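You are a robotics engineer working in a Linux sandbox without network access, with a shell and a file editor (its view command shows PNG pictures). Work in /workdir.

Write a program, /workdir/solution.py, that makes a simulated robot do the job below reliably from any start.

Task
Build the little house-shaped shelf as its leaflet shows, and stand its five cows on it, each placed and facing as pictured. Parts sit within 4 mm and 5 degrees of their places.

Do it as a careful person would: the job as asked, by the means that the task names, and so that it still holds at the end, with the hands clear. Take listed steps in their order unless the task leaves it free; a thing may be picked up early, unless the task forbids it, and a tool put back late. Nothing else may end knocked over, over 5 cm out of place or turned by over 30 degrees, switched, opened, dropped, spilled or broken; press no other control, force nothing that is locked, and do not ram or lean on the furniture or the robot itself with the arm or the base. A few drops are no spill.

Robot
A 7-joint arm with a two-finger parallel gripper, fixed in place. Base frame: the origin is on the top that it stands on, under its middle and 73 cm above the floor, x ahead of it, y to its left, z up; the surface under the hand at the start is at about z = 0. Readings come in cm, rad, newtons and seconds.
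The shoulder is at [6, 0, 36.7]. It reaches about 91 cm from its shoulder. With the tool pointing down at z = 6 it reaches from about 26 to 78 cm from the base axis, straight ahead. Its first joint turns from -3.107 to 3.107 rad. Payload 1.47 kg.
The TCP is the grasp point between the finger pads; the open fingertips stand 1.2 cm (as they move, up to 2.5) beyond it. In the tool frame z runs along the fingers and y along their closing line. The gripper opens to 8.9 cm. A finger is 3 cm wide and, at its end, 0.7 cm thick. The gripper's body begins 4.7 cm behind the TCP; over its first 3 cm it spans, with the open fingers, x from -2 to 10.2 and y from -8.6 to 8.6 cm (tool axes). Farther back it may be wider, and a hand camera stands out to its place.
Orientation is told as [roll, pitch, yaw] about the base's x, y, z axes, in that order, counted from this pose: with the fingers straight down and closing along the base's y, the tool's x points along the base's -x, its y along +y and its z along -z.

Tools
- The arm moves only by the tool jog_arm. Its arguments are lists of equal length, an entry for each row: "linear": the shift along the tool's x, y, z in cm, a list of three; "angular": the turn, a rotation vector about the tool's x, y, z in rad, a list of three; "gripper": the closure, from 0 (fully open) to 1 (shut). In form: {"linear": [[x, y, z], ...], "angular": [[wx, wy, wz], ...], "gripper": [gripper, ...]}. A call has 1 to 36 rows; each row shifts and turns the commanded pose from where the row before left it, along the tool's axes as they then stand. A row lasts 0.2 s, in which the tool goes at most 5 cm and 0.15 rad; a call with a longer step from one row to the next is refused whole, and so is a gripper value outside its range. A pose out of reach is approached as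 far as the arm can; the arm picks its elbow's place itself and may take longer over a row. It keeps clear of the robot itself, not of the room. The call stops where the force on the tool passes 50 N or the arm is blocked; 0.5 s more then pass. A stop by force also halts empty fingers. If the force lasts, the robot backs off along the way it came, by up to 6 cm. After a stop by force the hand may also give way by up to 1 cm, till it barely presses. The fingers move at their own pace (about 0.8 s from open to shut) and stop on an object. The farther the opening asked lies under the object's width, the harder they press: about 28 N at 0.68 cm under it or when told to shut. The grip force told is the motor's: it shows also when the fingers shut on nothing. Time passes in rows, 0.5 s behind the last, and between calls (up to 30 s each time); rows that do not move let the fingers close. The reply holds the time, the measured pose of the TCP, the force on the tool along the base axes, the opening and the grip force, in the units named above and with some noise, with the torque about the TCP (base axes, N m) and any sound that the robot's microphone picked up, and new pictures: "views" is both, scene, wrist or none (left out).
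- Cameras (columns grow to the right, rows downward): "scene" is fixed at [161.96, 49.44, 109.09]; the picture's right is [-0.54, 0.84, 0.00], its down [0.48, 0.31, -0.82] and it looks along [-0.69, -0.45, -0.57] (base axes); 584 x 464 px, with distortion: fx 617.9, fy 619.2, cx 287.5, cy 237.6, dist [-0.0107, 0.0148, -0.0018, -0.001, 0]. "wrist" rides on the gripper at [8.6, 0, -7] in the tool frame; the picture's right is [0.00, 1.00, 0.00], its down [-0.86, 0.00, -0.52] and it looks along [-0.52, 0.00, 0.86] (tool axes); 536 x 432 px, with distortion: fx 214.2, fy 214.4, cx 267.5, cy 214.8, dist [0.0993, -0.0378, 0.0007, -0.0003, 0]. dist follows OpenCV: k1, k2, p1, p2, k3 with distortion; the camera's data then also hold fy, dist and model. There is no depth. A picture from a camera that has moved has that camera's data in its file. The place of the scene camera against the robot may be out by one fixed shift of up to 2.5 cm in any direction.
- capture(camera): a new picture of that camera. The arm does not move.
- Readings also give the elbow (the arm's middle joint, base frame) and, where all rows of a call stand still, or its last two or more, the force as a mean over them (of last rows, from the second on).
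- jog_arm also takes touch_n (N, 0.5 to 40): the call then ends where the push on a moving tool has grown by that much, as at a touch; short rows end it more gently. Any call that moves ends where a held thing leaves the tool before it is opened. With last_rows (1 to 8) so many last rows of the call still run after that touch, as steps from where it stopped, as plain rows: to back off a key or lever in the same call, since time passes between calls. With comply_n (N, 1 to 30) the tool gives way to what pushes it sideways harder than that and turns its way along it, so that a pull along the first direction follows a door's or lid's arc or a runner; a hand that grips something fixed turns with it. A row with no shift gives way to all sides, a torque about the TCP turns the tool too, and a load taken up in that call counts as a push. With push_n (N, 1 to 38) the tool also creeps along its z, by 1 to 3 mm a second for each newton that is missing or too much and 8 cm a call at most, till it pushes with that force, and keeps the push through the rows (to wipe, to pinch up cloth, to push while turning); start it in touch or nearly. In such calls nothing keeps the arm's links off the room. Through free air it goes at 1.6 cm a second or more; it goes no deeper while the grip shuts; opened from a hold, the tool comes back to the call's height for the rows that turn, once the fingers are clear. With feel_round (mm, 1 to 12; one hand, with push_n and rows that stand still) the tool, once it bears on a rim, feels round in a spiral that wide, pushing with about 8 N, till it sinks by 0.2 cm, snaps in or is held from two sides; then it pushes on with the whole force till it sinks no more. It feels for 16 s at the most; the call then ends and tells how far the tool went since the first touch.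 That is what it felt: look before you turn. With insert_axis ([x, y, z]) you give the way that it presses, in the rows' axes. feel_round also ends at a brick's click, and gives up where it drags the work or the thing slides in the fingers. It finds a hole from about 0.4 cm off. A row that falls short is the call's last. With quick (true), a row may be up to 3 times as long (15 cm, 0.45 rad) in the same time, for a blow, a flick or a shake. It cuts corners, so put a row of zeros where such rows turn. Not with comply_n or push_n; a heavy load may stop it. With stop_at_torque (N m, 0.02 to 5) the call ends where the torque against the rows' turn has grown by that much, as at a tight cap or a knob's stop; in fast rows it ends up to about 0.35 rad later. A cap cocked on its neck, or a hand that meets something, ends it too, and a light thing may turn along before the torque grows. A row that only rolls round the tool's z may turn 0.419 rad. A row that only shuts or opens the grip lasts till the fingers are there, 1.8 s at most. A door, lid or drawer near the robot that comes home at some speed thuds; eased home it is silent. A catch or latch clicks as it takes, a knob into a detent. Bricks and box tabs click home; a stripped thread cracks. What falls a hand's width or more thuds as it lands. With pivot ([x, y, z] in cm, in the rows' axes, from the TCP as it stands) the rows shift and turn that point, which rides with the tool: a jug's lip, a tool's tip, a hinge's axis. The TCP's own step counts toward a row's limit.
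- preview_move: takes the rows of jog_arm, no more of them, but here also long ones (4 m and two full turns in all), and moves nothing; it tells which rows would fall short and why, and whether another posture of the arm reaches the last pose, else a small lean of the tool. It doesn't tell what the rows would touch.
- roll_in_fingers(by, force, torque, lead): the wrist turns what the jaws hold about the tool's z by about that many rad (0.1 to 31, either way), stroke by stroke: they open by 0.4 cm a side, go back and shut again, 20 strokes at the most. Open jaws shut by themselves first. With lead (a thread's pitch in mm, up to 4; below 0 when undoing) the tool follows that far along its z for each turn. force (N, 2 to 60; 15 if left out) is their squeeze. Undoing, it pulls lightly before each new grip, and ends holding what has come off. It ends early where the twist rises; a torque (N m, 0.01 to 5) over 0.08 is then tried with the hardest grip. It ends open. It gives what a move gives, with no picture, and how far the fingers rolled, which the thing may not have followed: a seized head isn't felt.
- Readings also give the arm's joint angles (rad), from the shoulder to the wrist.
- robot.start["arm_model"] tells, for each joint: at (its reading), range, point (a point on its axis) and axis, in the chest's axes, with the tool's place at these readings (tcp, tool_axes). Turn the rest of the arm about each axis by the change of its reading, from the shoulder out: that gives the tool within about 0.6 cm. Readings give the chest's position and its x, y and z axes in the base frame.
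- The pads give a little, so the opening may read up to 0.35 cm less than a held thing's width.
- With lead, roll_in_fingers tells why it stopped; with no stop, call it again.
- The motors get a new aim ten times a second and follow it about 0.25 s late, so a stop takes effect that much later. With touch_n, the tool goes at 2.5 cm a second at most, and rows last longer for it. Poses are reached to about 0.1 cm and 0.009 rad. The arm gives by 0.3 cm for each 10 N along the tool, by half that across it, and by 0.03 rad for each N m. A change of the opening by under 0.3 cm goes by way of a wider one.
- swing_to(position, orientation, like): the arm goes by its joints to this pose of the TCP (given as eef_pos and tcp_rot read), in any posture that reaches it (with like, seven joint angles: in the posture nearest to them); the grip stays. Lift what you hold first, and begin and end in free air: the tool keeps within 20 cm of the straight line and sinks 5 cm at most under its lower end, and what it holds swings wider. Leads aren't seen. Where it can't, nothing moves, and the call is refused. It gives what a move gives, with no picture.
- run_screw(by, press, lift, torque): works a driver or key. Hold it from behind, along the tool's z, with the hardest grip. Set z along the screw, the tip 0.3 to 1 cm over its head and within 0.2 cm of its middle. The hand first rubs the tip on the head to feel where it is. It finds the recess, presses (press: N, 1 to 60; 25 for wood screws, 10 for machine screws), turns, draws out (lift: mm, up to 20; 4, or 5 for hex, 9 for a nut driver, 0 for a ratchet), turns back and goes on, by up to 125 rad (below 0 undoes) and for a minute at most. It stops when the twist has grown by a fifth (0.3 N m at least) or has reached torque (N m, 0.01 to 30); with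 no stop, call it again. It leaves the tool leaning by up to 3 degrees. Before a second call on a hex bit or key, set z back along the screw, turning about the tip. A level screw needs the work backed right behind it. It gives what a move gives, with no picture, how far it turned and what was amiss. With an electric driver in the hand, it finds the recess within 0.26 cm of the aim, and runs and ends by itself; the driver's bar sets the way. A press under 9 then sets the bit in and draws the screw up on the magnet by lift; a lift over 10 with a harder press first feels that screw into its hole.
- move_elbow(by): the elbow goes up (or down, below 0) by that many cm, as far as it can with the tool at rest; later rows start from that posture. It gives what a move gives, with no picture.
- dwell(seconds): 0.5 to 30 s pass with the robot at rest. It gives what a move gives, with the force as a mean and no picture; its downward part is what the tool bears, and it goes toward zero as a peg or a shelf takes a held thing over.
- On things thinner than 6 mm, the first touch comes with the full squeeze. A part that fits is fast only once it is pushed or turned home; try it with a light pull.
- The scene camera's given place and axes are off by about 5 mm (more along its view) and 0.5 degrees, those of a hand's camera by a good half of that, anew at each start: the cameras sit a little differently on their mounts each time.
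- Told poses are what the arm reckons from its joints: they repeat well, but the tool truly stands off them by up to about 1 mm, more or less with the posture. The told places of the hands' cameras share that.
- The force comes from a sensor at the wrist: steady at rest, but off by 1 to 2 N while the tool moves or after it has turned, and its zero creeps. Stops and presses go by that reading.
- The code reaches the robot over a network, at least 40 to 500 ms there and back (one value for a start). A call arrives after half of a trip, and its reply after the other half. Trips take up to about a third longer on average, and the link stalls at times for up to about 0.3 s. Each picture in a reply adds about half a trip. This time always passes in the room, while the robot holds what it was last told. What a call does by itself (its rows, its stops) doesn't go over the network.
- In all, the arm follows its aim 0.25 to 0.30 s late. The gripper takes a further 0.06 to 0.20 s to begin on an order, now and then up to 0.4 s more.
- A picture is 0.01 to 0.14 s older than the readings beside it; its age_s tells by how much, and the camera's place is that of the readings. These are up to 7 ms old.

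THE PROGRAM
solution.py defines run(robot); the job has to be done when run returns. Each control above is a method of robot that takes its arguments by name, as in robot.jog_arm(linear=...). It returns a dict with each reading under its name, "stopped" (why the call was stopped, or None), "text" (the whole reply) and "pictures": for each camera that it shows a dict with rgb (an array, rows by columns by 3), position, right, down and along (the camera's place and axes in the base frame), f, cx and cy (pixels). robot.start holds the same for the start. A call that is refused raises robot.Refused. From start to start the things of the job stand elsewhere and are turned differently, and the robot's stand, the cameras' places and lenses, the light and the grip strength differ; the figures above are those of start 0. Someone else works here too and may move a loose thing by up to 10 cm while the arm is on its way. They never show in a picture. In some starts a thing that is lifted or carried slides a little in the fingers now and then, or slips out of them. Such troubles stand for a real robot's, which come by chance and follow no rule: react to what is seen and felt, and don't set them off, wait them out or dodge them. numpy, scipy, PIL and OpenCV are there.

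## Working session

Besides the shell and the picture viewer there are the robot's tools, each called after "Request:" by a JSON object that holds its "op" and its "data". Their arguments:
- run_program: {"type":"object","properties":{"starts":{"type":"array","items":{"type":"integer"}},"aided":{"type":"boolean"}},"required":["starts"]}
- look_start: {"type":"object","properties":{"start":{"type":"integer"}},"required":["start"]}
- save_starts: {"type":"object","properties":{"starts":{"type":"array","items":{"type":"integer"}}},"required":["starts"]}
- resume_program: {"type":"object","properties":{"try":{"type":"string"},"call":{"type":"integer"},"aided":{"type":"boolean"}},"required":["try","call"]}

Start 0 reads:
clock: 0.0
eef_pos: [30.62, -34.67, 27.43]
tcp_rot: [0.0, 0.0, 0.004]
wrist_force: [0.0, 0.0, 0.0]
moment: [0.0, 0.0, 0.0]
width: 8.88
grasp_force: 0.0
joint angles: [-0.998, -0.082, 0.044, 2.293, 0.003, 0.932, 2.182]
elbow: [7.71, -2.2, 66.3]
chest position: [-0.01, 0.01, 36.71]
chest axes: [[1.0, 0.0004, 0.0], [-0.0004, 1.0, 0.0], [0.0, 0.0, 1.0]]
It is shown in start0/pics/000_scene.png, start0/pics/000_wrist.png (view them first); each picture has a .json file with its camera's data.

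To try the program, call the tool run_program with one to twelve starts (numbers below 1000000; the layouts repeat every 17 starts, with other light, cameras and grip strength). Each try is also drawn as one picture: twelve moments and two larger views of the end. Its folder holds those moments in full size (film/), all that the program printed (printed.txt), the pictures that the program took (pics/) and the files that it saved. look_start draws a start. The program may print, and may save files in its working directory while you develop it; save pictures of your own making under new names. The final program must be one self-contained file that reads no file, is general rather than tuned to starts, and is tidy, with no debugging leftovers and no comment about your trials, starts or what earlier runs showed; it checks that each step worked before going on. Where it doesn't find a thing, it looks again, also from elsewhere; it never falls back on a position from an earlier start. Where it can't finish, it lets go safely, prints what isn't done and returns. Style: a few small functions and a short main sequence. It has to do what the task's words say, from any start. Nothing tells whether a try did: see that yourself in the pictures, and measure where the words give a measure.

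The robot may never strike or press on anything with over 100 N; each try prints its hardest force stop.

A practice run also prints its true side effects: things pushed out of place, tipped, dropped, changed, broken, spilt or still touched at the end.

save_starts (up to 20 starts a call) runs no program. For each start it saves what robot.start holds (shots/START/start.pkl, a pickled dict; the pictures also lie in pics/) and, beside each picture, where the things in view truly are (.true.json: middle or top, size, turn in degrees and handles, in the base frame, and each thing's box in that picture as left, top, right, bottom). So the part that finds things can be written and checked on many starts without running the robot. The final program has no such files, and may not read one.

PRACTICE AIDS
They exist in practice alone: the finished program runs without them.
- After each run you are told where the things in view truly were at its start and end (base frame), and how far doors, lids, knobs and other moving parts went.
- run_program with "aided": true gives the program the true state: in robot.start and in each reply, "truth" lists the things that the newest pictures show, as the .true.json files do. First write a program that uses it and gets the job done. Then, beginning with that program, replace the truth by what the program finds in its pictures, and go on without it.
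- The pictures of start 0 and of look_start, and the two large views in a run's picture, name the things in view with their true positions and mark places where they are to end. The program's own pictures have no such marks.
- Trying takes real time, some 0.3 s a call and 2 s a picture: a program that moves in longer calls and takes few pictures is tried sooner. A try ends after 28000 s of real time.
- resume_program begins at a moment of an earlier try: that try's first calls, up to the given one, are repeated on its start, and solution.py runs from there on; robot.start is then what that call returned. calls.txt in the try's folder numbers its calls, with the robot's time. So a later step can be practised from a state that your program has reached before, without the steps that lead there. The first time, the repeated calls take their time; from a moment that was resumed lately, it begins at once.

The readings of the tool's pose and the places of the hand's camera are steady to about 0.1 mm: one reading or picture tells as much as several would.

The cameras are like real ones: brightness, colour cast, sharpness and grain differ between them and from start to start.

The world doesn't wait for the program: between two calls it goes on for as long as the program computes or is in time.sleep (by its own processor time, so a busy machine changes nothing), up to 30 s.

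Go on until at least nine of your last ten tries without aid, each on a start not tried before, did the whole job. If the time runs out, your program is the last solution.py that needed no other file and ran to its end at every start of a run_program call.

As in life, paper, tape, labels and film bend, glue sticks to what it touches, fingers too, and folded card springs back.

```bash
cd /workdir; ls -laR . | head -50; cat start0/pics/*.json; nproc; free -g; python3 -c "import cv2,scipy,numpy;print(cv2.__version__,scipy.__version__,numpy.__version__)"; pip list 2>/dev/null
```

```text
.:
total 16
drwxr-xr-x  4 agent agent 4096 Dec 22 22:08 .
drwxr-xr-x 22 root  root  4096 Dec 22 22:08 ..
drwxr-xr-x  2 agent agent 4096 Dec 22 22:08 pics
drwxr-xr-x  3 agent agent 4096 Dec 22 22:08 start0

./pics:
total 8
drwxr-xr-x 2 agent agent 4096 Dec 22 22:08 .
drwxr-xr-x 4 agent agent 4096 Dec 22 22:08 ..

./start0:
total 12
drwxr-xr-x 3 agent agent 4096 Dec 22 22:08 .
drwxr-xr-x 4 agent agent 4096 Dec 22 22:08 ..
drwxr-xr-x 2 agent agent 4096 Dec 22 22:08 pics

./start0/pics:
total 752
drwxr-xr-x 2 agent agent   4096 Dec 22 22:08 .
drwxr-xr-x 3 agent agent   4096 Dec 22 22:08 ..
-rw-r--r-- 1 agent agent    274 Jan  1  1970 000_scene.json
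-rw-r--r-- 1 agent agent 377682 Jan  1  1970 000_scene.png
-rw-r--r-- 1 agent agent    272 Jan  1  1970 000_wrist.json
-rw-r--r-- 1 agent agent 371947 Jan  1  1970 000_wrist.png
{"position": [161.96, 49.44, 109.09], "right": [-0.5419, 0.8404, 0.0], "down": [0.477, 0.3076, -0.8234], "along": [-0.692, -0.4462, -0.5675], "f": 617.9, "cx": 287.5, "cy": 237.6, "fy": 619.2, "dist": [-0.0107, 0.0148, -0.0018, -0.001, 0], "model": "radial", "age_s": 0.096}{"position": [22.01, -34.66, 34.51], "right": [-0.0044, 1.0, -0.0008], "down": [0.8557, 0.0042, 0.5174], "along": [0.5174, 0.0015, -0.8557], "f": 214.2, "cx": 267.5, "cy": 214.8, "fy": 214.4, "dist": [0.0993, -0.0378, 0.0007, -0.0003, 0], "model": "radial", "age_s": 0.04}2
               total        used        free      shared  buff/cache   available
Mem:               3           0           3           0           0           3
Swap:              0           0           0
4.12.0 1.16.1 2.3.5
```

View /workdir/start0/pics/000_scene.png

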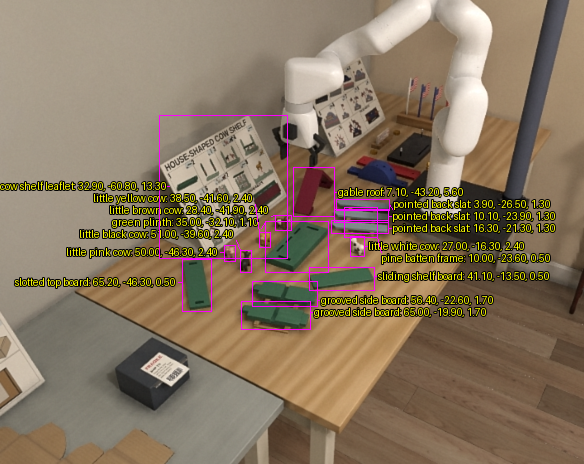

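View /workdir/start0/pics/000_wrist.png

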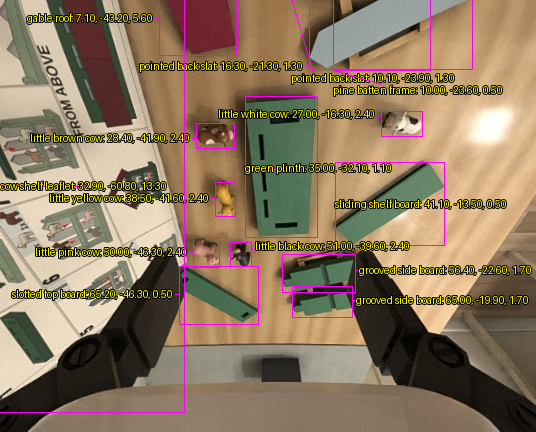

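Request:
{"op": "save_starts", "data": {"starts": [0,1,2,3,4,5,6,7,8,9,10,11,12,13,14,15,16]}}

```text
shots/0: start.pkl, pics/000_scene.true.json, pics/000_wrist.true.json
shots/1: start.pkl, pics/000_scene.true.json, pics/000_wrist.true.json
shots/2: start.pkl, pics/000_scene.true.json, pics/000_wrist.true.json
shots/3: start.pkl, pics/000_scene.true.json, pics/000_wrist.true.json
shots/4: start.pkl, pics/000_scene.true.json, pics/000_wrist.true.json
shots/5: start.pkl, pics/000_scene.true.json, pics/000_wrist.true.json
shots/6: start.pkl, pics/000_scene.true.json, pics/000_wrist.true.json
shots/7: start.pkl, pics/000_scene.true.json, pics/000_wrist.true.json
shots/8: start.pkl, pics/000_scene.true.json, pics/000_wrist.true.json
shots/9: start.pkl, pics/000_scene.true.json, pics/000_wrist.true.json
shots/10: start.pkl, pics/000_scene.true.json, pics/000_wrist.true.json
shots/11: start.pkl, pics/000_scene.true.json, pics/000_wrist.true.json
shots/12: start.pkl, pics/000_scene.true.json, pics/000_wrist.true.json
shots/13: start.pkl, pics/000_scene.true.json, pics/000_wrist.true.json
shots/14: start.pkl, pics/000_scene.true.json, pics/000_wrist.true.json
shots/15: start.pkl, pics/000_scene.true.json, pics/000_wrist.true.json
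shots/16: start.pkl, pics/000_scene.true.json, pics/000_wrist.true.json
```

```bash
cd /workdir; ls -R shots/0; cat shots/0/pics/000_scene.true.json; echo; python3 -c "
import pickle
d=pickle.load(open('shots/0/start.pkl','rb'))
for k,v in d.items():
    if k=='pictures':
        for c,p in v.items(): print(c,{a:(b if a!='rgb' else b.shape) for a,b in p.items()})
    else: print(k,v)
"; which gcc g++ cc clang; python3 -V; python3 -c "help('modules')" 2>/dev/null | head -90; lscpu | head -40
```

```text
shots/0:
pics
start.pkl

shots/0/pics:
000_scene.json
000_scene.png
000_scene.true.json
000_wrist.json
000_wrist.png
000_wrist.true.json
{"time_s": 0.0, "things": [{"name": "green plinth", "centre": [35.0, -32.1, 1.1], "size": [22.0, 9.4, 2.2], "yaw": -176.0, "tilt": 0, "foot_top_z": [0.0, 2.2], "box": [265, 221, 328, 272]}, {"name": "grooved side board", "centre": [65.0, -19.9, 1.7], "size": [1.4, 5.6, 17.6], "yaw": 108.0, "tilt": 90, "foot_top_z": [1.0, 2.4], "box": [241, 301, 310, 329]}, {"name": "grooved side board", "centre": [56.4, -22.6, 1.7], "size": [1.4, 5.6, 17.6], "yaw": 108.0, "tilt": 90, "foot_top_z": [1.0, 2.4], "box": [252, 281, 317, 306]}, {"name": "pointed back slat", "centre": [16.3, -21.3, 1.3], "size": [3.6, 0.6, 17.6], "yaw": -157.0, "tilt": 90, "foot_top_z": [1.0, 1.6], "box": [331, 220, 388, 233]}, {"name": "pointed back slat", "centre": [10.1, -23.9, 1.3], "size": [3.6, 0.6, 17.6], "yaw": -157.0, "tilt": 90, "foot_top_z": [1.0, 1.6], "box": [334, 209, 388, 222]}, {"name": "pointed back slat", "centre": [3.9, -26.5, 1.3], "size": [3.6, 0.6, 17.6], "yaw": -157.0, "tilt": 90, "foot_top_z": [1.0, 1.6], "box": [336, 199, 389, 210]}, {"name": "sliding shelf board", "centre": [41.1, -13.5, 0.5], "size": [17.3, 5.6, 1.0], "yaw": 135.0, "tilt": 0, "foot_top_z":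 [0.0, 1.0], "box": [309, 267, 374, 290]}, {"name": "slotted top board", "centre": [65.2, -46.3, 0.5], "size": [20.8, 5.6, 1.0], "yaw": 46.0, "tilt": 0, "foot_top_z": [0.0, 1.0], "box": [182, 259, 211, 311]}, {"name": "gable roof", "centre": [7.1, -43.2, 5.6], "size": [24.2, 5.6, 11.2], "yaw": -170.0, "tilt": 0, "foot_top_z": [0.0, 11.2], "box": [293, 167, 334, 216]}, {"name": "little black cow", "centre": [51.0, -39.6, 2.4], "size": [5.3, 2.9, 4.8], "yaw": -162.0, "tilt": 0, "foot_top_z": [0.0, 4.8], "box": [240, 250, 251, 272]}, {"name": "little pink cow", "centre": [50.0, -46.3, 2.4], "size": [5.3, 2.9, 4.8], "yaw": 62.0, "tilt": 0, "foot_top_z": [0.0, 4.8], "box": [224, 245, 235, 261]}, {"name": "little brown cow", "centre": [28.4, -41.9, 2.4], "size": [5.3, 2.9, 4.8], "yaw": 98.0, "tilt": 0, "foot_top_z": [0.0, 4.8], "box": [275, 215, 291, 230]}, {"name": "little white cow", "centre": [27.0, -16.3, 2.4], "size": [5.3, 2.9, 4.8], "yaw": -102.0, "tilt": 0, "foot_top_z": [0.0, 4.8], "box": [350, 236, 364, 256]}, {"name": "little yellow cow", "centre": [38.5, -41.6, 2.4], "size": [5.3, 2.9, 4.8], "yaw": 15.0, "tilt": 0, "foot_top_z": [0.0, 4.8], "box": [259, 232, 270, 247]}, {"name": "cow shelf leaflet", "centre": [32.9, -60.8, 13.3], "size": [42.0, 19.3, 26.5], "yaw": 180.0, "tilt": 0, "foot_top_z": [0.0, 26.5], "box": [159, 115, 287, 258]}, {"name": "pine batten frame", "centre": [10.0, -23.6, 0.5], "size": [19.8, 9.2, 1.0], "yaw": -157.0, "tilt": 0, "foot_top_z": [0.0, 1.0], "box": [344, 207, 377, 237]}]}
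stopped None
text clock: 0.0
eef_pos: [30.62, -34.67, 27.43]
tcp_rot: [0.0, 0.0, 0.004]
wrist_force: [0.0, 0.0, 0.0]
moment: [0.0, 0.0, 0.0]
width: 8.88
grasp_force: 0.0
joint angles: [-0.998, -0.082, 0.044, 2.293, 0.003, 0.932, 2.182]
elbow: [7.71, -2.2, 66.3]
chest position: [-0.01, 0.01, 36.71]
chest axes: [[1.0, 0.0004, 0.0], [-0.0004, 1.0, 0.0], [0.0, 0.0, 1.0]]
clock 0.0
eef_pos [30.62, -34.67, 27.43]
tcp_rot [0.0, 0.0, 0.004]
wrist_force [0.0, 0.0, 0.0]
moment [0.0, 0.0, 0.0]
width 8.88
grasp_force 0.0
joint angles [-0.998, -0.082, 0.044, 2.293, 0.003, 0.932, 2.182]
elbow [7.71, -2.2, 66.3]
chest position [-0.01, 0.01, 36.71]
chest axes [[1.0, 0.0004, 0.0], [-0.0004, 1.0, 0.0], [0.0, 0.0, 1.0]]
scene {'position': array([161.96,  49.44, 109.09]), 'right': array([-0.5419,  0.8404,  0.    ]), 'down': array([ 0.477 ,  0.3076, -0.8234]), 'along': array([-0.692 , -0.4462, -0.5675]), 'f': 617.9, 'cx': 287.5, 'cy': 237.6, 'fy': 619.2, 'dist': array([-0.0107,  0.0148, -0.0018, -0.001 ,  0.    ]), 'model': 'radial', 'age_s': 0.096, 'rgb': (464, 584, 3)}
wrist {'position': array([ 22.01, -34.66,  34.51]), 'right': array([-4.4e-03,  1.0e+00, -8.0e-04]), 'down': array([0.8557, 0.0042, 0.5174]), 'along': array([ 0.5174,  0.0015, -0.8557]), 'f': 214.2, 'cx': 267.5, 'cy': 214.8, 'fy': 214.4, 'dist': array([ 0.0993, -0.0378,  0.0007, -0.0003,  0.    ]), 'model': 'radial', 'age_s': 0.04, 'rgb': (432, 536, 3)}
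arm_model {'at': [-0.99763, -0.08273, 0.04311, 2.29266, 0.00419, 0.93166, 2.18149], 'range': [[-3.05433, 3.05433], [-2.02458, 2.05949], [-3.05433, 3.05433], [-0.05236, 3.15905], [-3.05433, 3.05433], [-1.65806, 3.10669], [-3.05433, 3.05433]], 'point': [[6.0, 0.0, 0.0], [6.0, 0.0, 0.0], [4.69, 2.03, 29.2], [7.71, -2.23, 29.64], [26.23, -28.47, 15.42], [26.23, -28.47, 15.42], [30.6, -34.68, 5.72]], 'axis': [[0.0, 0.0, 1.0], [0.8402, 0.5423, 0.0], [-0.0448, 0.0694, 0.9966], [0.8161, 0.5779, -0.0036], [0.4621, -0.6562, -0.5966], [0.8175, 0.5759, -0.0002], [-0.0002, 0.0, -1.0]], 'slides': [False, False, False, False, False, False, False], 'tcp': [30.6, -34.68, -9.26], 'tool_axes': [[-1.0, -0.003, 0.0002], [-0.003, 1.0, 0.0], [-0.0002, 0.0, -1.0]]}
Python 3.13.15

Please wait a moment while I gather a list of all available modules...

OpenGL              _stat               fcntl               readline
PIL                 _statistics         filecmp             reprlib
__future__          _string             fileinput           resource
__hello__           _strptime           fnmatch             rlcompleter
__phello__          _struct             fractions           robot_link
_abc                _suggestions        fsspec              runpy
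_aix_support        _symtable           ftplib              sched
_android_support    _sysconfig          functools           scipy
_apple_support      _sysconfigdata__linux_x86_64-linux-gnu gc                  secrets
_ast                _testbuffer         genericpath         select
_asyncio            _testcapi           getopt              selectors
_bisect             _testclinic         getpass             shelve
_blake2             _testclinic_limited gettext             shlex
_bz2                _testexternalinspection glfw                shutil
_codecs             _testimportmultiple glob                signal
_codecs_cn          _testinternalcapi   graphlib            site
_codecs_hk          _testlimitedcapi    grp                 smtplib
_codecs_iso2022     _testmultiphase     gzip                socket
_codecs_jp          _testsinglephase    hashlib             socketserver
_codecs_kr          _thread             heapq               sqlite3
_codecs_tw          _threading_local    hmac                sre_compile
_collections        _tokenize           html                sre_constants
_collections_abc    _tracemalloc        http                sre_parse
_colorize           _typing             idlelib             ssl
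_compat_pickle      _uuid               imaplib             stat
_compression        _warnings           importlib           statistics
_contextvars        _weakref            importlib_resources string
_csv                _weakrefset         inspect             stringprep
_ctypes             _xxtestfuzz         io                  struct
_ctypes_test        _zoneinfo           ipaddress           subprocess
_curses             abc                 itertools           symtable
_curses_panel       absl                json                sys
_datetime           antigravity         keyword             sysconfig
_dbm                argparse            linecache           syslog
_decimal            array               locale              tabnanny
_elementtree        ast                 logging             tarfile
_functools          asyncio             lzma                tempfile
_gdbm               atexit              mailbox             termios
_hashlib            base64              marshal             test
_heapq              bdb                 math                textwrap
_imp                binascii            mimetypes           this
_interpchannels     bisect              mmap                threading
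_interpqueues       builtins            modulefinder        time
_interpreters       bz2                 mujoco              timeit
_io                 cProfile            multiprocessing     tkinter
_ios_support        calendar            netrc               token
_json               cmath               ntpath              tokenize
_locale             cmd                 nturl2path          tomllib
_lsprof             code                numbers             trace
_lzma               codecs              numpy               traceback
_markupbase         codeop              opcode              tracemalloc
_md5                collections         operator            tty
_multibytecodec     colorsys            optparse            turtle
_multiprocessing    compileall          os                  turtledemo
_opcode             concurrent          pathlib             types
_opcode_metadata    configparser        pdb                 typing
_operator           contextlib          pickle              typing_extensions
_osx_support        contextvars         pickletools         unicodedata
_pickle             copy                pkgutil             unittest
_posixshmem         copyreg             platform            urllib
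_posixsubprocess    csv                 plistlib            uuid
_py_abc             ctypes              poplib              venv
_pydatetime         curses              posix               warnings
_pydecimal          cv2                 posixpath           wave
_pyio               dataclasses         pprint              weakref
_pylong             datetime            profile             webbrowser
_pyrepl             dbm                 pstats              wsgiref
_queue              decimal             pty                 xml
_random             difflib             pwd                 xmlrpc
_sha1               dis                 py_compile          xxlimited
_sha2               doctest             pyclbr              xxlimited_35
_sha3               email               pydoc               xxsubtype
_signal             encodings           pydoc_data          zipapp
_sitebuiltins       ensurepip           pyexpat             zipfile
_socket             enum                queue               zipimport
_sqlite3            errno               quopri              zipp
_sre                etils               random              zlib
_ssl                faulthandler        re                  zoneinfo

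Enter any module name to get more help.  Or, type "modules spam" to search
for modules whose name or summary contain the string "spam".
which: no gcc in (/usr/local/sbin:/usr/local/bin:/usr/sbin:/usr/bin:/sbin:/bin)
which: no g++ in (/usr/local/sbin:/usr/local/bin:/usr/sbin:/usr/bin:/sbin:/bin)
which: no cc in (/usr/local/sbin:/usr/local/bin:/usr/sbin:/usr/bin:/sbin:/bin)
which: no clang in (/usr/local/sbin:/usr/local/bin:/usr/sbin:/usr/bin:/sbin:/bin)
bash: lscpu: command not found
```

```bash
cd /workdir; mkdir -p v; python3 -c "
import cv2,numpy as np
for c in ['scene','wrist']:
  ims=[cv2.imread(f'shots/{i}/pics/000_{c}.png') for i in range(17)]
  print([i.shape for i in ims])
  ims=[cv2.resize(i,(584,464)) for i in ims]+[np.zeros((464,584,3),np.uint8)]
  for k in range(2):
    cv2.imwrite(f'v/{c}{k}.png',np.vstack([np.hstack(ims[9*k+3*r:9*k+3*r+3]) for r in range(3)]))
import json,pickle
for i in range(17):
  d=pickle.load(open(f'shots/{i}/start.pkl','rb'))
  print(i,d['eef_pos'],d['tcp_rot'],d['chest position'],d['pictures']['scene']['position'],d['pictures']['scene']['f'],d['pictures']['wrist']['f'],d['pictures']['wrist']['position']-d['eef_pos'],d['pictures']['wrist']['along'],d['pictures']['wrist']['dist'])
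  for t in json.load(open(f'shots/{i}/pics/000_scene.true.json'))['things']:
    print('   ',t['name'],t['centre'],t['size'],t['yaw'],t['tilt'])
"
```

```text
[(464, 584, 3), (464, 584, 3), (464, 584, 3), (464, 584, 3), (464, 584, 3), (464, 584, 3), (464, 584, 3), (464, 584, 3), (464, 584, 3), (464, 584, 3), (464, 584, 3), (464, 584, 3), (464, 584, 3), (464, 584, 3), (464, 584, 3), (464, 584, 3), (464, 584, 3)]
[(432, 536, 3), (432, 536, 3), (432, 536, 3), (432, 536, 3), (432, 536, 3), (432, 536, 3), (432, 536, 3), (432, 536, 3), (432, 536, 3), (432, 536, 3), (432, 536, 3), (432, 536, 3), (432, 536, 3), (432, 536, 3), (432, 536, 3), (432, 536, 3), (432, 536, 3)]
0 [30.62, -34.67, 27.43] [0.0, 0.0, 0.004] [-0.01, 0.01, 36.71] [161.96  49.44 109.09] 617.9 214.2 [-8.61  0.01  7.08] [ 0.5174  0.0015 -0.8557] [ 0.0993 -0.0378  0.0007 -0.0003  0.    ]
    green plinth [35.0, -32.1, 1.1] [22.0, 9.4, 2.2] -176.0 0
    grooved side board [65.0, -19.9, 1.7] [1.4, 5.6, 17.6] 108.0 90
    grooved side board [56.4, -22.6, 1.7] [1.4, 5.6, 17.6] 108.0 90
    pointed back slat [16.3, -21.3, 1.3] [3.6, 0.6, 17.6] -157.0 90
    pointed back slat [10.1, -23.9, 1.3] [3.6, 0.6, 17.6] -157.0 90
    pointed back slat [3.9, -26.5, 1.3] [3.6, 0.6, 17.6] -157.0 90
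    sliding shelf board [41.1, -13.5, 0.5] [17.3, 5.6, 1.0] 135.0 0
    slotted top board [65.2, -46.3, 0.5] [20.8, 5.6, 1.0] 46.0 0
    gable roof [7.1, -43.2, 5.6] [24.2, 5.6, 11.2] -170.0 0
    little black cow [51.0, -39.6, 2.4] [5.3, 2.9, 4.8] -162.0 0
    little pink cow [50.0, -46.3, 2.4] [5.3, 2.9, 4.8] 62.0 0
    little brown cow [28.4, -41.9, 2.4] [5.3, 2.9, 4.8] 98.0 0
    little white cow [27.0, -16.3, 2.4] [5.3, 2.9, 4.8] -102.0 0
    little yellow cow [38.5, -41.6, 2.4] [5.3, 2.9, 4.8] 15.0 0
    cow shelf leaflet [32.9, -60.8, 13.3] [42.0, 19.3, 26.5] 180.0 0
    pine batten frame [10.0, -23.6, 0.5] [19.8, 9.2, 1.0] -157.0 0
1 [14.49, -49.99, 32.42] [0.0, 0.0, 0.0] [0.01, -0.01, 36.69] [95.49 37.76 63.23] 540.2 214.2 [-8.68 -0.01  7.06] [ 5.165e-01  4.000e-04 -8.563e-01] [ 0.0993 -0.0378  0.0007 -0.0003  0.    ]
    green plinth [35.3, -31.2, 1.1] [22.0, 9.4, 2.2] 178.0 0
    grooved side board [62.3, -15.1, 1.7] [1.4, 5.6, 17.6] 101.0 90
    grooved side board [53.5, -16.8, 1.7] [1.4, 5.6, 17.6] 101.0 90
    pointed back slat [13.4, -26.2, 1.3] [3.6, 0.6, 17.6] 159.0 90
    pointed back slat [7.1, -23.8, 1.3] [3.6, 0.6, 17.6] 159.0 90
    pointed back slat [0.9, -21.4, 1.3] [3.6, 0.6, 17.6] 159.0 90
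    sliding shelf board [33.7, -10.2, 0.5] [17.3, 5.6, 1.0] 146.0 0
    slotted top board [67.3, -35.2, 0.5] [20.8, 5.6, 1.0] 163.0 0
    gable roof [8.7, -45.4, 5.6] [24.2, 5.6, 11.2] -179.0 0
    little black cow [51.5, -39.6, 2.4] [5.3, 2.9, 4.8] 62.0 0
    little pink cow [60.2, -46.5, 2.4] [5.3, 2.9, 4.8] -165.0 0
    little brown cow [40.1, -22.3, 2.4] [5.3, 2.9, 4.8] 7.0 0
    little white cow [35.7, -44.7, 2.4] [5.3, 2.9, 4.8] 109.0 0
    little yellow cow [44.3, -43.5, 2.4] [5.3, 2.9, 4.8] 170.0 0
    cow shelf leaflet [35.1, -60.3, 13.3] [42.0, 19.3, 26.5] -179.0 0
    pine batten frame [7.2, -23.5, 0.5] [19.8, 9.2, 1.0] 159.0 0
2 [51.6, -13.9, 26.6] [0.0, -0.002, 0.002] [0.01, 0.0, 36.69] [118.     6.66  76.64] 515.4 214.2 [-8.63  0.01  7.03] [ 5.188e-01 -6.000e-04 -8.549e-01] [ 0.0993 -0.0378  0.0007 -0.0003  0.    ]
    green plinth [40.3, -26.5, 1.1] [22.0, 9.4, 2.2] -171.0 0
    grooved side board [70.5, -13.6, 1.7] [1.4, 5.6, 17.6] 90.0 90
    grooved side board [61.5, -13.7, 1.7] [1.4, 5.6, 17.6] 90.0 90
    pointed back slat [20.8, -24.7, 1.3] [3.6, 0.6, 17.6] 169.0 90
    pointed back slat [14.2, -23.4, 1.3] [3.6, 0.6, 17.6] 169.0 90
    pointed back slat [7.6, -22.2, 1.3] [3.6, 0.6, 17.6] 169.0 90
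    sliding shelf board [35.5, -3.8, 0.5] [17.3, 5.6, 1.0] -149.0 0
    slotted top board [73.0, -38.7, 0.5] [20.8, 5.6, 1.0] 133.0 0
    gable roof [11.6, -39.0, 5.6] [24.2, 5.6, 11.2] 179.0 0
    little black cow [35.0, -38.2, 2.4] [5.3, 2.9, 4.8] 90.0 0
    little pink cow [60.6, -27.8, 2.4] [5.3, 2.9, 4.8] 86.0 0
    little brown cow [27.9, -38.9, 2.4] [5.3, 2.9, 4.8] 90.0 0
    little white cow [39.7, -39.3, 2.4] [5.3, 2.9, 4.8] -91.0 0
    little yellow cow [48.8, -37.2, 2.4] [5.3, 2.9, 4.8] 82.0 0
    pine batten frame [66.0, -13.5, 0.5] [17.8, 9.2, 1.0] -180.0 0
3 [26.85, -33.49, 31.87] [0.001, 0.0, 0.0] [-0.01, 0.01, 36.69] [106.71   2.09  85.91] 540.0 214.2 [-8.66 -0.04  7.07] [ 5.169e-01 -7.000e-04 -8.561e-01] [ 0.0993 -0.0378  0.0007 -0.0003  0.    ]
    green plinth [44.6, -27.3, 1.1] [22.0, 9.4, 2.2] -177.0 0
    grooved side board [77.6, -17.1, 1.7] [1.4, 5.6, 17.6] 103.0 90
    grooved side board [68.8, -19.2, 1.7] [1.4, 5.6, 17.6] 103.0 90
    pointed back slat [25.3, -17.7, 1.3] [3.6, 0.6, 17.6] -178.0 90
    pointed back slat [18.6, -18.0, 1.3] [3.6, 0.6, 17.6] -178.0 90
    pointed back slat [11.9, -18.2, 1.3] [3.6, 0.6, 17.6] -178.0 90
    sliding shelf board [55.8, -6.7, 0.5] [17.3, 5.6, 1.0] 88.0 0
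    slotted top board [74.9, -36.4, 0.5] [20.8, 5.6, 1.0] -180.0 0
    gable roof [20.7, -37.4, 5.6] [24.2, 5.6, 11.2] -179.0 0
    little black cow [38.1, -3.8, 2.4] [5.3, 2.9, 4.8] -32.0 0
    little pink cow [70.6, -45.5, 2.4] [5.3, 2.9, 4.8] -150.0 0
    little brown cow [36.5, -17.6, 2.4] [5.3, 2.9, 4.8] -145.0 0
    little white cow [37.3, -38.7, 2.4] [5.3, 2.9, 4.8] 110.0 0
    little yellow cow [46.3, -39.2, 2.4] [5.3, 2.9, 4.8] 1.0 0
    cow shelf leaflet [43.7, -53.9, 13.3] [42.0, 19.3, 26.5] -179.0 0
    pine batten frame [18.6, -17.7, 0.5] [19.8, 9.2, 1.0] -178.0 0
4 [12.19, -35.0, 27.01] [0.0, 0.0, 0.0] [-0.01, 0.0, 36.69] [124.29   1.47  68.18] 540.0 214.2 [-8.59  0.01  7.04] [ 5.161e-01  2.000e-04 -8.565e-01] [ 0.0993 -0.0378  0.0007 -0.0003  0.    ]
    green plinth [49.0, -25.3, 1.1] [22.0, 9.4, 2.2] -178.0 0
    grooved side board [81.9, -17.7, 1.7] [1.4, 5.6, 17.6] 84.0 90
    grooved side board [73.0, -16.8, 1.7] [1.4, 5.6, 17.6] 84.0 90
    pointed back slat [31.1, -24.4, 1.3] [3.6, 0.6, 17.6] 174.0 90
    pointed back slat [24.4, -23.7, 1.3] [3.6, 0.6, 17.6] 174.0 90
    pointed back slat [17.7, -23.1, 1.3] [3.6, 0.6, 17.6] 174.0 90
    sliding shelf board [42.1, -5.7, 0.5] [17.3, 5.6, 1.0] 31.0 0
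    slotted top board [78.0, -34.3, 0.5] [20.8, 5.6, 1.0] 177.0 0
    gable roof [18.9, -48.6, 5.6] [24.2, 5.6, 11.2] 90.0 0
    little black cow [45.7, -34.8, 2.4] [5.3, 2.9, 4.8] 91.0 0
    little pink cow [64.1, -36.5, 2.4] [5.3, 2.9, 4.8] 94.0 0
    little brown cow [59.1, -13.2, 2.4] [5.3, 2.9, 4.8] -13.0 0
    little white cow [55.2, -37.6, 2.4] [5.3, 2.9, 4.8] 91.0 0
    little yellow cow [39.1, -37.4, 2.4] [5.3, 2.9, 4.8] -174.0 0
    starred arch [-1.0, -26.0, 3.2] [22.4, 5.4, 6.4] -90.0 0
    pine batten frame [24.4, -23.4, 0.5] [19.8, 9.2, 1.0] 174.0 0
5 [34.73, -21.02, 24.54] [0.0, -0.002, 0.0] [0.0, -0.0, 36.7] [85.44  7.09 92.19] 570.1 214.2 [-8.57 -0.02  7.06] [ 5.178e-01 -4.000e-04 -8.555e-01] [ 0.0993 -0.0378  0.0007 -0.0003  0.    ]
    green plinth [40.8, -29.1, 1.1] [22.0, 9.4, 2.2] -175.0 0
    grooved side board [71.2, -25.9, 1.7] [1.4, 5.6, 17.6] 107.0 90
    grooved side board [62.6, -28.5, 1.7] [1.4, 5.6, 17.6] 107.0 90
    pointed back slat [18.9, -21.6, 1.3] [3.6, 0.6, 17.6] -169.0 90
    pointed back slat [12.3, -22.9, 1.3] [3.6, 0.6, 17.6] -169.0 90
    pointed back slat [5.7, -24.1, 1.3] [3.6, 0.6, 17.6] -169.0 90
    sliding shelf board [39.0, -12.4, 0.5] [17.3, 5.6, 1.0] -40.0 0
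    slotted top board [62.2, -46.2, 0.5] [20.8, 5.6, 1.0] 175.0 0
    gable roof [8.4, -42.4, 5.6] [24.2, 5.6, 11.2] 179.0 0
    little black cow [35.8, -46.1, 2.4] [5.3, 2.9, 4.8] -92.0 0
    little pink cow [44.6, -42.1, 2.4] [5.3, 2.9, 4.8] 16.0 0
    little brown cow [27.6, -41.4, 2.4] [5.3, 2.9, 4.8] 108.0 0
    little white cow [34.9, -39.3, 2.4] [5.3, 2.9, 4.8] -5.0 0
    little yellow cow [53.5, -13.6, 2.4] [5.3, 2.9, 4.8] -62.0 0
    pine batten frame [12.3, -22.6, 0.5] [19.8, 9.2, 1.0] -169.0 0
    pine batten frame [66.9, -27.0, 0.5] [17.8, 9.2, 1.0] -163.0 0
6 [24.47, -37.35, 33.93] [0.002, 0.0, 0.0] [0.02, 0.01, 36.7] [103.62  15.58 117.59] 617.9 214.2 [-8.64 -0.02  7.05] [ 0.5167  0.0034 -0.8561] [ 0.0993 -0.0378  0.0007 -0.0003  0.    ]
    green plinth [34.9, -27.7, 1.1] [22.0, 9.4, 2.2] 176.0 0
    grooved side board [64.2, -22.9, 1.7] [1.4, 5.6, 17.6] 82.0 90
    grooved side board [55.3, -21.6, 1.7] [1.4, 5.6, 17.6] 82.0 90
    pointed back slat [17.4, -22.0, 1.3] [3.6, 0.6, 17.6] 177.0 90
    pointed back slat [10.7, -21.6, 1.3] [3.6, 0.6, 17.6] 177.0 90
    pointed back slat [4.0, -21.2, 1.3] [3.6, 0.6, 17.6] 177.0 90
    sliding shelf board [32.3, -11.4, 0.5] [17.3, 5.6, 1.0] 151.0 0
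    slotted top board [65.0, -40.8, 0.5] [20.8, 5.6, 1.0] 180.0 0
    gable roof [8.5, -42.5, 5.6] [24.2, 5.6, 11.2] -180.0 0
    little black cow [63.9, -55.3, 2.4] [5.3, 2.9, 4.8] -4.0 0
    little pink cow [46.2, -37.8, 2.4] [5.3, 2.9, 4.8] 99.0 0
    little brown cow [2.5, -49.4, 2.4] [5.3, 2.9, 4.8] -151.0 0
    little white cow [31.4, -41.4, 2.4] [5.3, 2.9, 4.8] 6.0 0
    little yellow cow [45.7, -44.8, 2.4] [5.3, 2.9, 4.8] 147.0 0
    cow shelf leaflet [34.0, -61.1, 13.3] [42.0, 19.3, 26.5] -178.0 0
    pine batten frame [10.7, -21.3, 0.5] [19.8, 9.2, 1.0] 177.0 0
7 [29.22, -37.39, 32.49] [0.0, 0.0, -0.002] [-0.0, 0.01, 36.7] [ -57.26 -115.32  136.64] 617.9 214.2 [-8.61  0.06  7.04] [ 5.166e-01  4.000e-04 -8.562e-01] [ 0.0993 -0.0378  0.0007 -0.0003  0.    ]
    green plinth [28.6, -31.0, 1.1] [22.0, 9.4, 2.2] -94.0 0
    grooved side board [26.6, -4.1, 1.7] [1.4, 5.6, 17.6] 174.0 90
    grooved side board [25.7, -13.1, 1.7] [1.4, 5.6, 17.6] 174.0 90
    pointed back slat [28.4, -49.5, 1.3] [3.6, 0.6, 17.6] -106.0 90
    pointed back slat [26.5, -56.0, 1.3] [3.6, 0.6, 17.6] -106.0 90
    pointed back slat [24.6, -62.4, 1.3] [3.6, 0.6, 17.6] -106.0 90
    sliding shelf board [12.7, -32.0, 0.5] [17.3, 5.6, 1.0] 74.0 0
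    slotted top board [42.3, -6.0, 0.5] [20.8, 5.6, 1.0] -94.0 0
    gable roof [42.6, -60.5, 5.6] [24.2, 5.6, 11.2] -89.0 0
    little black cow [40.4, -32.4, 2.4] [5.3, 2.9, 4.8] 36.0 0
    little pink cow [40.1, -20.7, 2.4] [5.3, 2.9, 4.8] 8.0 0
    little brown cow [54.2, -55.2, 2.4] [5.3, 2.9, 4.8] 57.0 0
    little white cow [50.7, 0.5, 2.4] [5.3, 2.9, 4.8] -62.0 0
    little yellow cow [21.8, 8.4, 2.4] [5.3, 2.9, 4.8] -170.0 0
    pine batten frame [26.2, -55.9, 0.5] [19.8, 9.2, 1.0] -106.0 0
    cow shelf leaflet [58.1, -29.1, 13.3] [42.0, 19.3, 26.5] -90.0 0
8 [28.46, -42.79, 29.16] [0.0, 0.0, 0.0] [-0.02, -0.01, 36.72] [91.09 15.14 84.76] 591.6 214.2 [-8.6   0.04  7.04] [ 0.5163 -0.0019 -0.8564] [ 0.0993 -0.0378  0.0007 -0.0003  0.    ]
    green plinth [37.1, -28.5, 1.1] [22.0, 9.4, 2.2] 173.0 0
    grooved side board [67.2, -28.2, 1.7] [1.4, 5.6, 17.6] 104.0 90
    grooved side board [58.4, -30.4, 1.7] [1.4, 5.6, 17.6] 104.0 90
    pointed back slat [17.7, -26.8, 1.3] [3.6, 0.6, 17.6] -180.0 90
    pointed back slat [11.0, -26.8, 1.3] [3.6, 0.6, 17.6] -180.0 90
    pointed back slat [4.3, -26.8, 1.3] [3.6, 0.6, 17.6] -180.0 90
    sliding shelf board [41.3, -14.0, 0.5] [17.3, 5.6, 1.0] 155.0 0
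    slotted top board [64.6, -45.0, 0.5] [20.8, 5.6, 1.0] 1.0 0
    gable roof [5.8, -40.7, 5.6] [24.2, 5.6, 11.2] 179.0 0
    little black cow [27.7, -43.6, 2.4] [5.3, 2.9, 4.8] 107.0 0
    little pink cow [49.7, -41.8, 2.4] [5.3, 2.9, 4.8] 104.0 0
    little brown cow [8.1, -48.9, 2.4] [5.3, 2.9, 4.8] 133.0 0
    little white cow [20.1, -14.6, 2.4] [5.3, 2.9, 4.8] -3.0 0
    little yellow cow [37.1, -44.8, 2.4] [5.3, 2.9, 4.8] 101.0 0
    cow shelf leaflet [34.7, -60.9, 13.3] [42.0, 19.3, 26.5] -180.0 0
    pine batten frame [11.0, -26.5, 0.5] [19.8, 9.2, 1.0] -180.0 0
9 [20.69, -46.11, 26.07] [0.0, 0.0, 0.0] [0.01, -0.01, 36.71] [ -13.73 -116.52   66.  ] 567.4 214.2 [-8.62 -0.03  7.06] [ 5.174e-01 -7.000e-04 -8.557e-01] [ 0.0993 -0.0378  0.0007 -0.0003  0.    ]
    green plinth [31.1, -39.4, 1.1] [22.0, 9.4, 2.2] -91.0 0
    grooved side board [26.1, -7.8, 1.7] [1.4, 5.6, 17.6] 180.0 90
    grooved side board [26.1, -16.8, 1.7] [1.4, 5.6, 17.6] 180.0 90
    pointed back slat [19.9, -58.9, 1.3] [3.6, 0.6, 17.6] -108.0 90
    pointed back slat [17.8, -65.3, 1.3] [3.6, 0.6, 17.6] -108.0 90
    pointed back slat [15.7, -71.6, 1.3] [3.6, 0.6, 17.6] -108.0 90
    sliding shelf board [19.9, -41.5, 0.5] [17.3, 5.6, 1.0] -92.0 0
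    slotted top board [46.6, -9.1, 0.5] [20.8, 5.6, 1.0] 89.0 0
    gable roof [42.9, -72.6, 5.6] [24.2, 5.6, 11.2] 105.0 0
    little black cow [39.8, -46.9, 2.4] [5.3, 2.9, 4.8] -105.0 0
    little pink cow [36.0, -24.0, 2.4] [5.3, 2.9, 4.8] -162.0 0
    little brown cow [38.5, -56.2, 2.4] [5.3, 2.9, 4.8] -14.0 0
    little white cow [44.9, -38.4, 2.4] [5.3, 2.9, 4.8] 75.0 0
    little yellow cow [11.4, -31.4, 2.4] [5.3, 2.9, 4.8] -124.0 0
    pine batten frame [17.6, -65.2, 0.5] [19.8, 9.2, 1.0] -108.0 0
    pine batten frame [25.9, -12.3, 0.5] [17.8, 9.2, 1.0] -90.0 0
10 [44.76, -11.84, 28.34] [0.0, 0.0, 0.003] [0.01, 0.02, 36.71] [122.39  35.94 104.32] 617.9 214.2 [-8.67 -0.06  7.1 ] [ 0.5163  0.0026 -0.8564] [ 0.0993 -0.0378  0.0007 -0.0003  0.    ]
    green plinth [39.0, -24.0, 1.1] [22.0, 9.4, 2.2] 177.0 0
    grooved side board [69.8, -17.1, 1.7] [1.4, 5.6, 17.6] 101.0 90
    grooved side board [61.0, -18.9, 1.7] [1.4, 5.6, 17.6] 101.0 90
    pointed back slat [22.8, -21.8, 1.3] [3.6, 0.6, 17.6] -180.0 90
    pointed back slat [16.1, -21.8, 1.3] [3.6, 0.6, 17.6] -180.0 90
    pointed back slat [9.4, -21.8, 1.3] [3.6, 0.6, 17.6] -180.0 90
    sliding shelf board [38.9, -4.2, 0.5] [17.3, 5.6, 1.0] -81.0 0
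    slotted top board [72.8, -35.1, 0.5] [20.8, 5.6, 1.0] -171.0 0
    gable roof [5.6, -38.4, 5.6] [24.2, 5.6, 11.2] 1.0 0
    little black cow [29.1, -10.5, 2.4] [5.3, 2.9, 4.8] -163.0 0
    little pink cow [67.8, -49.4, 2.4] [5.3, 2.9, 4.8] 120.0 0
    little brown cow [25.5, -39.9, 2.4] [5.3, 2.9, 4.8] -72.0 0
    little white cow [35.4, -37.5, 2.4] [5.3, 2.9, 4.8] 175.0 0
    little yellow cow [55.4, -38.0, 2.4] [5.3, 2.9, 4.8] 109.0 0
    pine batten frame [65.3, -17.8, 0.5] [17.8, 9.2, 1.0] -169.0 0
    pine batten frame [16.1, -21.5, 0.5] [19.8, 9.2, 1.0] -180.0 0
11 [26.81, 40.93, 32.91] [0.0, 0.0, 0.0] [0.0, 0.01, 36.69] [142.35 -35.66 136.42] 617.9 214.2 [-8.6   0.02  7.05] [ 5.173e-01  4.000e-04 -8.558e-01] [ 0.0993 -0.0378  0.0007 -0.0003  0.    ]
    green plinth [40.2, 29.3, 1.1] [22.0, 9.4, 2.2] 10.0 0
    grooved side board [11.8, 28.7, 1.7] [1.4, 5.6, 17.6] -95.0 90
    grooved side board [20.8, 27.9, 1.7] [1.4, 5.6, 17.6] -95.0 90
    pointed back slat [60.8, 23.4, 1.3] [3.6, 0.6, 17.6] -7.0 90
    pointed back slat [67.5, 22.6, 1.3] [3.6, 0.6, 17.6] -7.0 90
    pointed back slat [74.1, 21.7, 1.3] [3.6, 0.6, 17.6] -7.0 90
    sliding shelf board [43.3, 8.4, 0.5] [17.3, 5.6, 1.0] 42.0 0
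    slotted top board [-1.3, 28.0, 0.5] [20.8, 5.6, 1.0] 90.0 0
    gable roof [66.2, 45.5, 5.6] [24.2, 5.6, 11.2] -3.0 0
    little black cow [41.4, 42.5, 2.4] [5.3, 2.9, 4.8] -63.0 0
    little pink cow [26.4, 45.6, 2.4] [5.3, 2.9, 4.8] -71.0 0
    little brown cow [50.2, 41.0, 2.4] [5.3, 2.9, 4.8] -109.0 0
    little white cow [33.4, 40.8, 2.4] [5.3, 2.9, 4.8] 98.0 0
    little yellow cow [33.7, 47.5, 2.4] [5.3, 2.9, 4.8] 24.0 0
    cow shelf leaflet [39.5, 60.9, 13.3] [42.0, 19.3, 26.5] 0.0 0
    pine batten frame [16.3, 28.1, 0.5] [17.8, 9.2, 1.0] -5.0 0
12 [8.48, -35.94, 30.03] [0.0, 0.0, 0.002] [-0.01, -0.0, 36.71] [114.33   8.92  60.22] 487.6 214.2 [-8.66  0.01  7.07] [ 5.167e-01  1.000e-04 -8.562e-01] [ 0.0993 -0.0378  0.0007 -0.0003  0.    ]
    green plinth [49.1, -31.8, 1.1] [22.0, 9.4, 2.2] 179.0 0
    grooved side board [81.8, -22.3, 1.7] [1.4, 5.6, 17.6] 90.0 90
    grooved side board [72.8, -22.3, 1.7] [1.4, 5.6, 17.6] 90.0 90
    pointed back slat [31.8, -23.4, 1.3] [3.6, 0.6, 17.6] 164.0 90
    pointed back slat [25.4, -21.6, 1.3] [3.6, 0.6, 17.6] 164.0 90
    pointed back slat [18.9, -19.8, 1.3] [3.6, 0.6, 17.6] 164.0 90
    sliding shelf board [55.5, -20.3, 0.5] [17.3, 5.6, 1.0] 179.0 0
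    slotted top board [76.2, -40.5, 0.5] [20.8, 5.6, 1.0] 154.0 0
    gable roof [19.0, -53.8, 5.6] [24.2, 5.6, 11.2] -84.0 0
    little black cow [26.8, -42.8, 2.4] [5.3, 2.9, 4.8] 89.0 0
    little pink cow [60.4, -42.5, 2.4] [5.3, 2.9, 4.8] 90.0 0
    little brown cow [45.9, -11.7, 2.4] [5.3, 2.9, 4.8] -125.0 0
    little white cow [54.3, -41.6, 2.4] [5.3, 2.9, 4.8] 143.0 0
    little yellow cow [32.8, -37.2, 2.4] [5.3, 2.9, 4.8] -77.0 0
    starred arch [-1.0, -31.0, 3.2] [22.4, 5.4, 6.4] -90.0 0
    red plinth [-10.0, -31.0, 0.6] [23.2, 5.8, 1.2] -90.0 0
13 [47.97, -23.45, 25.85] [0.0, 0.0, 0.0] [-0.0, 0.01, 36.69] [ 57.37 -70.76  86.12] 534.4 214.2 [-8.6   0.04  7.08] [ 0.5149  0.0016 -0.8572] [ 0.0993 -0.0378  0.0007 -0.0003  0.    ]
    green plinth [41.6, -6.2, 1.1] [22.0, 9.4, 2.2] -134.0 0
    grooved side board [23.6, 9.0, 1.7] [1.4, 5.6, 17.6] -128.0 90
    grooved side board [30.6, 3.4, 1.7] [1.4, 5.6, 17.6] -128.0 90
    pointed back slat [52.9, -29.7, 1.3] [3.6, 0.6, 17.6] -30.0 90
    pointed back slat [58.7, -33.0, 1.3] [3.6, 0.6, 17.6] -30.0 90
    pointed back slat [64.6, -36.3, 1.3] [3.6, 0.6, 17.6] -30.0 90
    sliding shelf board [44.7, -19.2, 0.5] [17.3, 5.6, 1.0] 56.0 0
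    slotted top board [40.5, 17.5, 0.5] [20.8, 5.6, 1.0] -49.0 0
    gable roof [78.0, -16.1, 5.6] [24.2, 5.6, 11.2] 129.0 0
    little black cow [63.0, 1.9, 2.4] [5.3, 2.9, 4.8] -119.0 0
    little pink cow [53.8, -9.4, 2.4] [5.3, 2.9, 4.8] 163.0 0
    little brown cow [63.3, -5.8, 2.4] [5.3, 2.9, 4.8] -130.0 0
    little white cow [46.7, 27.8, 2.4] [5.3, 2.9, 4.8] 153.0 0
    little yellow cow [55.7, 5.8, 2.4] [5.3, 2.9, 4.8] 153.0 0
    pine batten frame [58.6, -33.3, 0.5] [19.8, 9.2, 1.0] -30.0 0
    pine batten frame [27.0, 6.1, 0.5] [17.8, 9.2, 1.0] -38.0 0
14 [22.63, -38.86, 27.84] [0.0, 0.0, 0.0] [-0.0, -0.01, 36.69] [134.15  39.92  77.21] 617.9 214.2 [-8.58  0.03  7.09] [ 0.5168 -0.0012 -0.8561] [ 0.0993 -0.0378  0.0007 -0.0003  0.    ]
    green plinth [38.8, -24.5, 1.1] [22.0, 9.4, 2.2] -176.0 0
    grooved side board [72.0, -20.8, 1.7] [1.4, 5.6, 17.6] 76.0 90
    grooved side board [63.3, -18.6, 1.7] [1.4, 5.6, 17.6] 76.0 90
    pointed back slat [18.6, -21.6, 1.3] [3.6, 0.6, 17.6] -159.0 90
    pointed back slat [12.3, -24.0, 1.3] [3.6, 0.6, 17.6] -159.0 90
    pointed back slat [6.0, -26.4, 1.3] [3.6, 0.6, 17.6] -159.0 90
    sliding shelf board [43.8, -11.8, 0.5] [17.3, 5.6, 1.0] -160.0 0
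    slotted top board [66.3, -36.2, 0.5] [20.8, 5.6, 1.0] 171.0 0
    gable roof [12.2, -39.9, 5.6] [24.2, 5.6, 11.2] 180.0 0
    little black cow [28.0, -35.1, 2.4] [5.3, 2.9, 4.8] 78.0 0
    little pink cow [51.2, -39.2, 2.4] [5.3, 2.9, 4.8] 98.0 0
    little brown cow [29.5, -11.5, 2.4] [5.3, 2.9, 4.8] 93.0 0
    little white cow [37.4, -37.9, 2.4] [5.3, 2.9, 4.8] 136.0 0
    little yellow cow [44.2, -35.7, 2.4] [5.3, 2.9, 4.8] 74.0 0
    cow shelf leaflet [38.2, -56.2, 13.3] [42.0, 19.3, 26.5] 180.0 0
    pine batten frame [12.2, -23.7, 0.5] [19.8, 9.2, 1.0] -159.0 0
15 [8.34, -46.77, 32.97] [0.0, -0.002, 0.0] [-0.01, 0.01, 36.7] [109.53  12.67  80.09] 449.2 214.2 [-8.58 -0.03  7.05] [ 0.5177  0.0016 -0.8556] [ 0.0993 -0.0378  0.0007 -0.0003  0.    ]
    green plinth [54.0, -32.4, 1.1] [22.0, 9.4, 2.2] 175.0 0
    grooved side board [82.3, -16.8, 1.7] [1.4, 5.6, 17.6] 60.0 90
    grooved side board [74.5, -12.4, 1.7] [1.4, 5.6, 17.6] 60.0 90
    pointed back slat [34.6, -20.9, 1.3] [3.6, 0.6, 17.6] -178.0 90
    pointed back slat [27.9, -21.1, 1.3] [3.6, 0.6, 17.6] -178.0 90
    pointed back slat [21.2, -21.3, 1.3] [3.6, 0.6, 17.6] -178.0 90
    sliding shelf board [57.6, -10.2, 0.5] [17.3, 5.6, 1.0] 52.0 0
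    slotted top board [75.7, -43.6, 0.5] [20.8, 5.6, 1.0] -175.0 0
    gable roof [27.0, -41.8, 5.6] [24.2, 5.6, 11.2] 174.0 0
    little black cow [21.1, -52.2, 2.4] [5.3, 2.9, 4.8] -102.0 0
    little pink cow [84.1, -30.3, 2.4] [5.3, 2.9, 4.8] 107.0 0
    little brown cow [46.8, -45.0, 2.4] [5.3, 2.9, 4.8] -26.0 0
    little white cow [56.0, -44.6, 2.4] [5.3, 2.9, 4.8] 97.0 0
    little yellow cow [60.9, -42.4, 2.4] [5.3, 2.9, 4.8] 95.0 0
    starred arch [4.0, -31.0, 3.2] [22.4, 5.4, 6.4] -90.0 0
    red plinth [-5.0, -31.0, 0.6] [23.2, 5.8, 1.2] -90.0 0
16 [30.03, -21.53, 26.34] [0.0, 0.0, 0.002] [0.0, 0.0, 36.68] [82.11 24.35 93.2 ] 564.0 214.2 [-8.64  0.03  7.11] [ 0.5168  0.0018 -0.8561] [ 0.0993 -0.0378  0.0007 -0.0003  0.    ]
    green plinth [45.5, -25.5, 1.1] [22.0, 9.4, 2.2] -180.0 0
    grooved side board [76.4, -14.2, 1.7] [1.4, 5.6, 17.6] 112.0 90
    grooved side board [68.0, -17.6, 1.7] [1.4, 5.6, 17.6] 112.0 90
    pointed back slat [23.0, -18.2, 1.3] [3.6, 0.6, 17.6] -171.0 90
    pointed back slat [16.4, -19.3, 1.3] [3.6, 0.6, 17.6] -171.0 90
    pointed back slat [9.8, -20.4, 1.3] [3.6, 0.6, 17.6] -171.0 90
    sliding shelf board [50.3, -9.1, 0.5] [17.3, 5.6, 1.0] -85.0 0
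    slotted top board [75.9, -33.5, 0.5] [20.8, 5.6, 1.0] 173.0 0
    gable roof [15.5, -36.2, 5.6] [24.2, 5.6, 11.2] -3.0 0
    little black cow [69.8, -42.6, 2.4] [5.3, 2.9, 4.8] 110.0 0
    little pink cow [60.1, -35.6, 2.4] [5.3, 2.9, 4.8] 78.0 0
    little brown cow [36.9, -40.9, 2.4] [5.3, 2.9, 4.8] 136.0 0
    little white cow [38.6, -34.6, 2.4] [5.3, 2.9, 4.8] 8.0 0
    little yellow cow [47.7, -40.7, 2.4] [5.3, 2.9, 4.8] -136.0 0
    pine batten frame [16.4, -19.0, 0.5] [19.8, 9.2, 1.0] -171.0 0
    cow shelf leaflet [43.1, -56.2, 13.3] [42.0, 19.3, 26.5] 180.0 0
```

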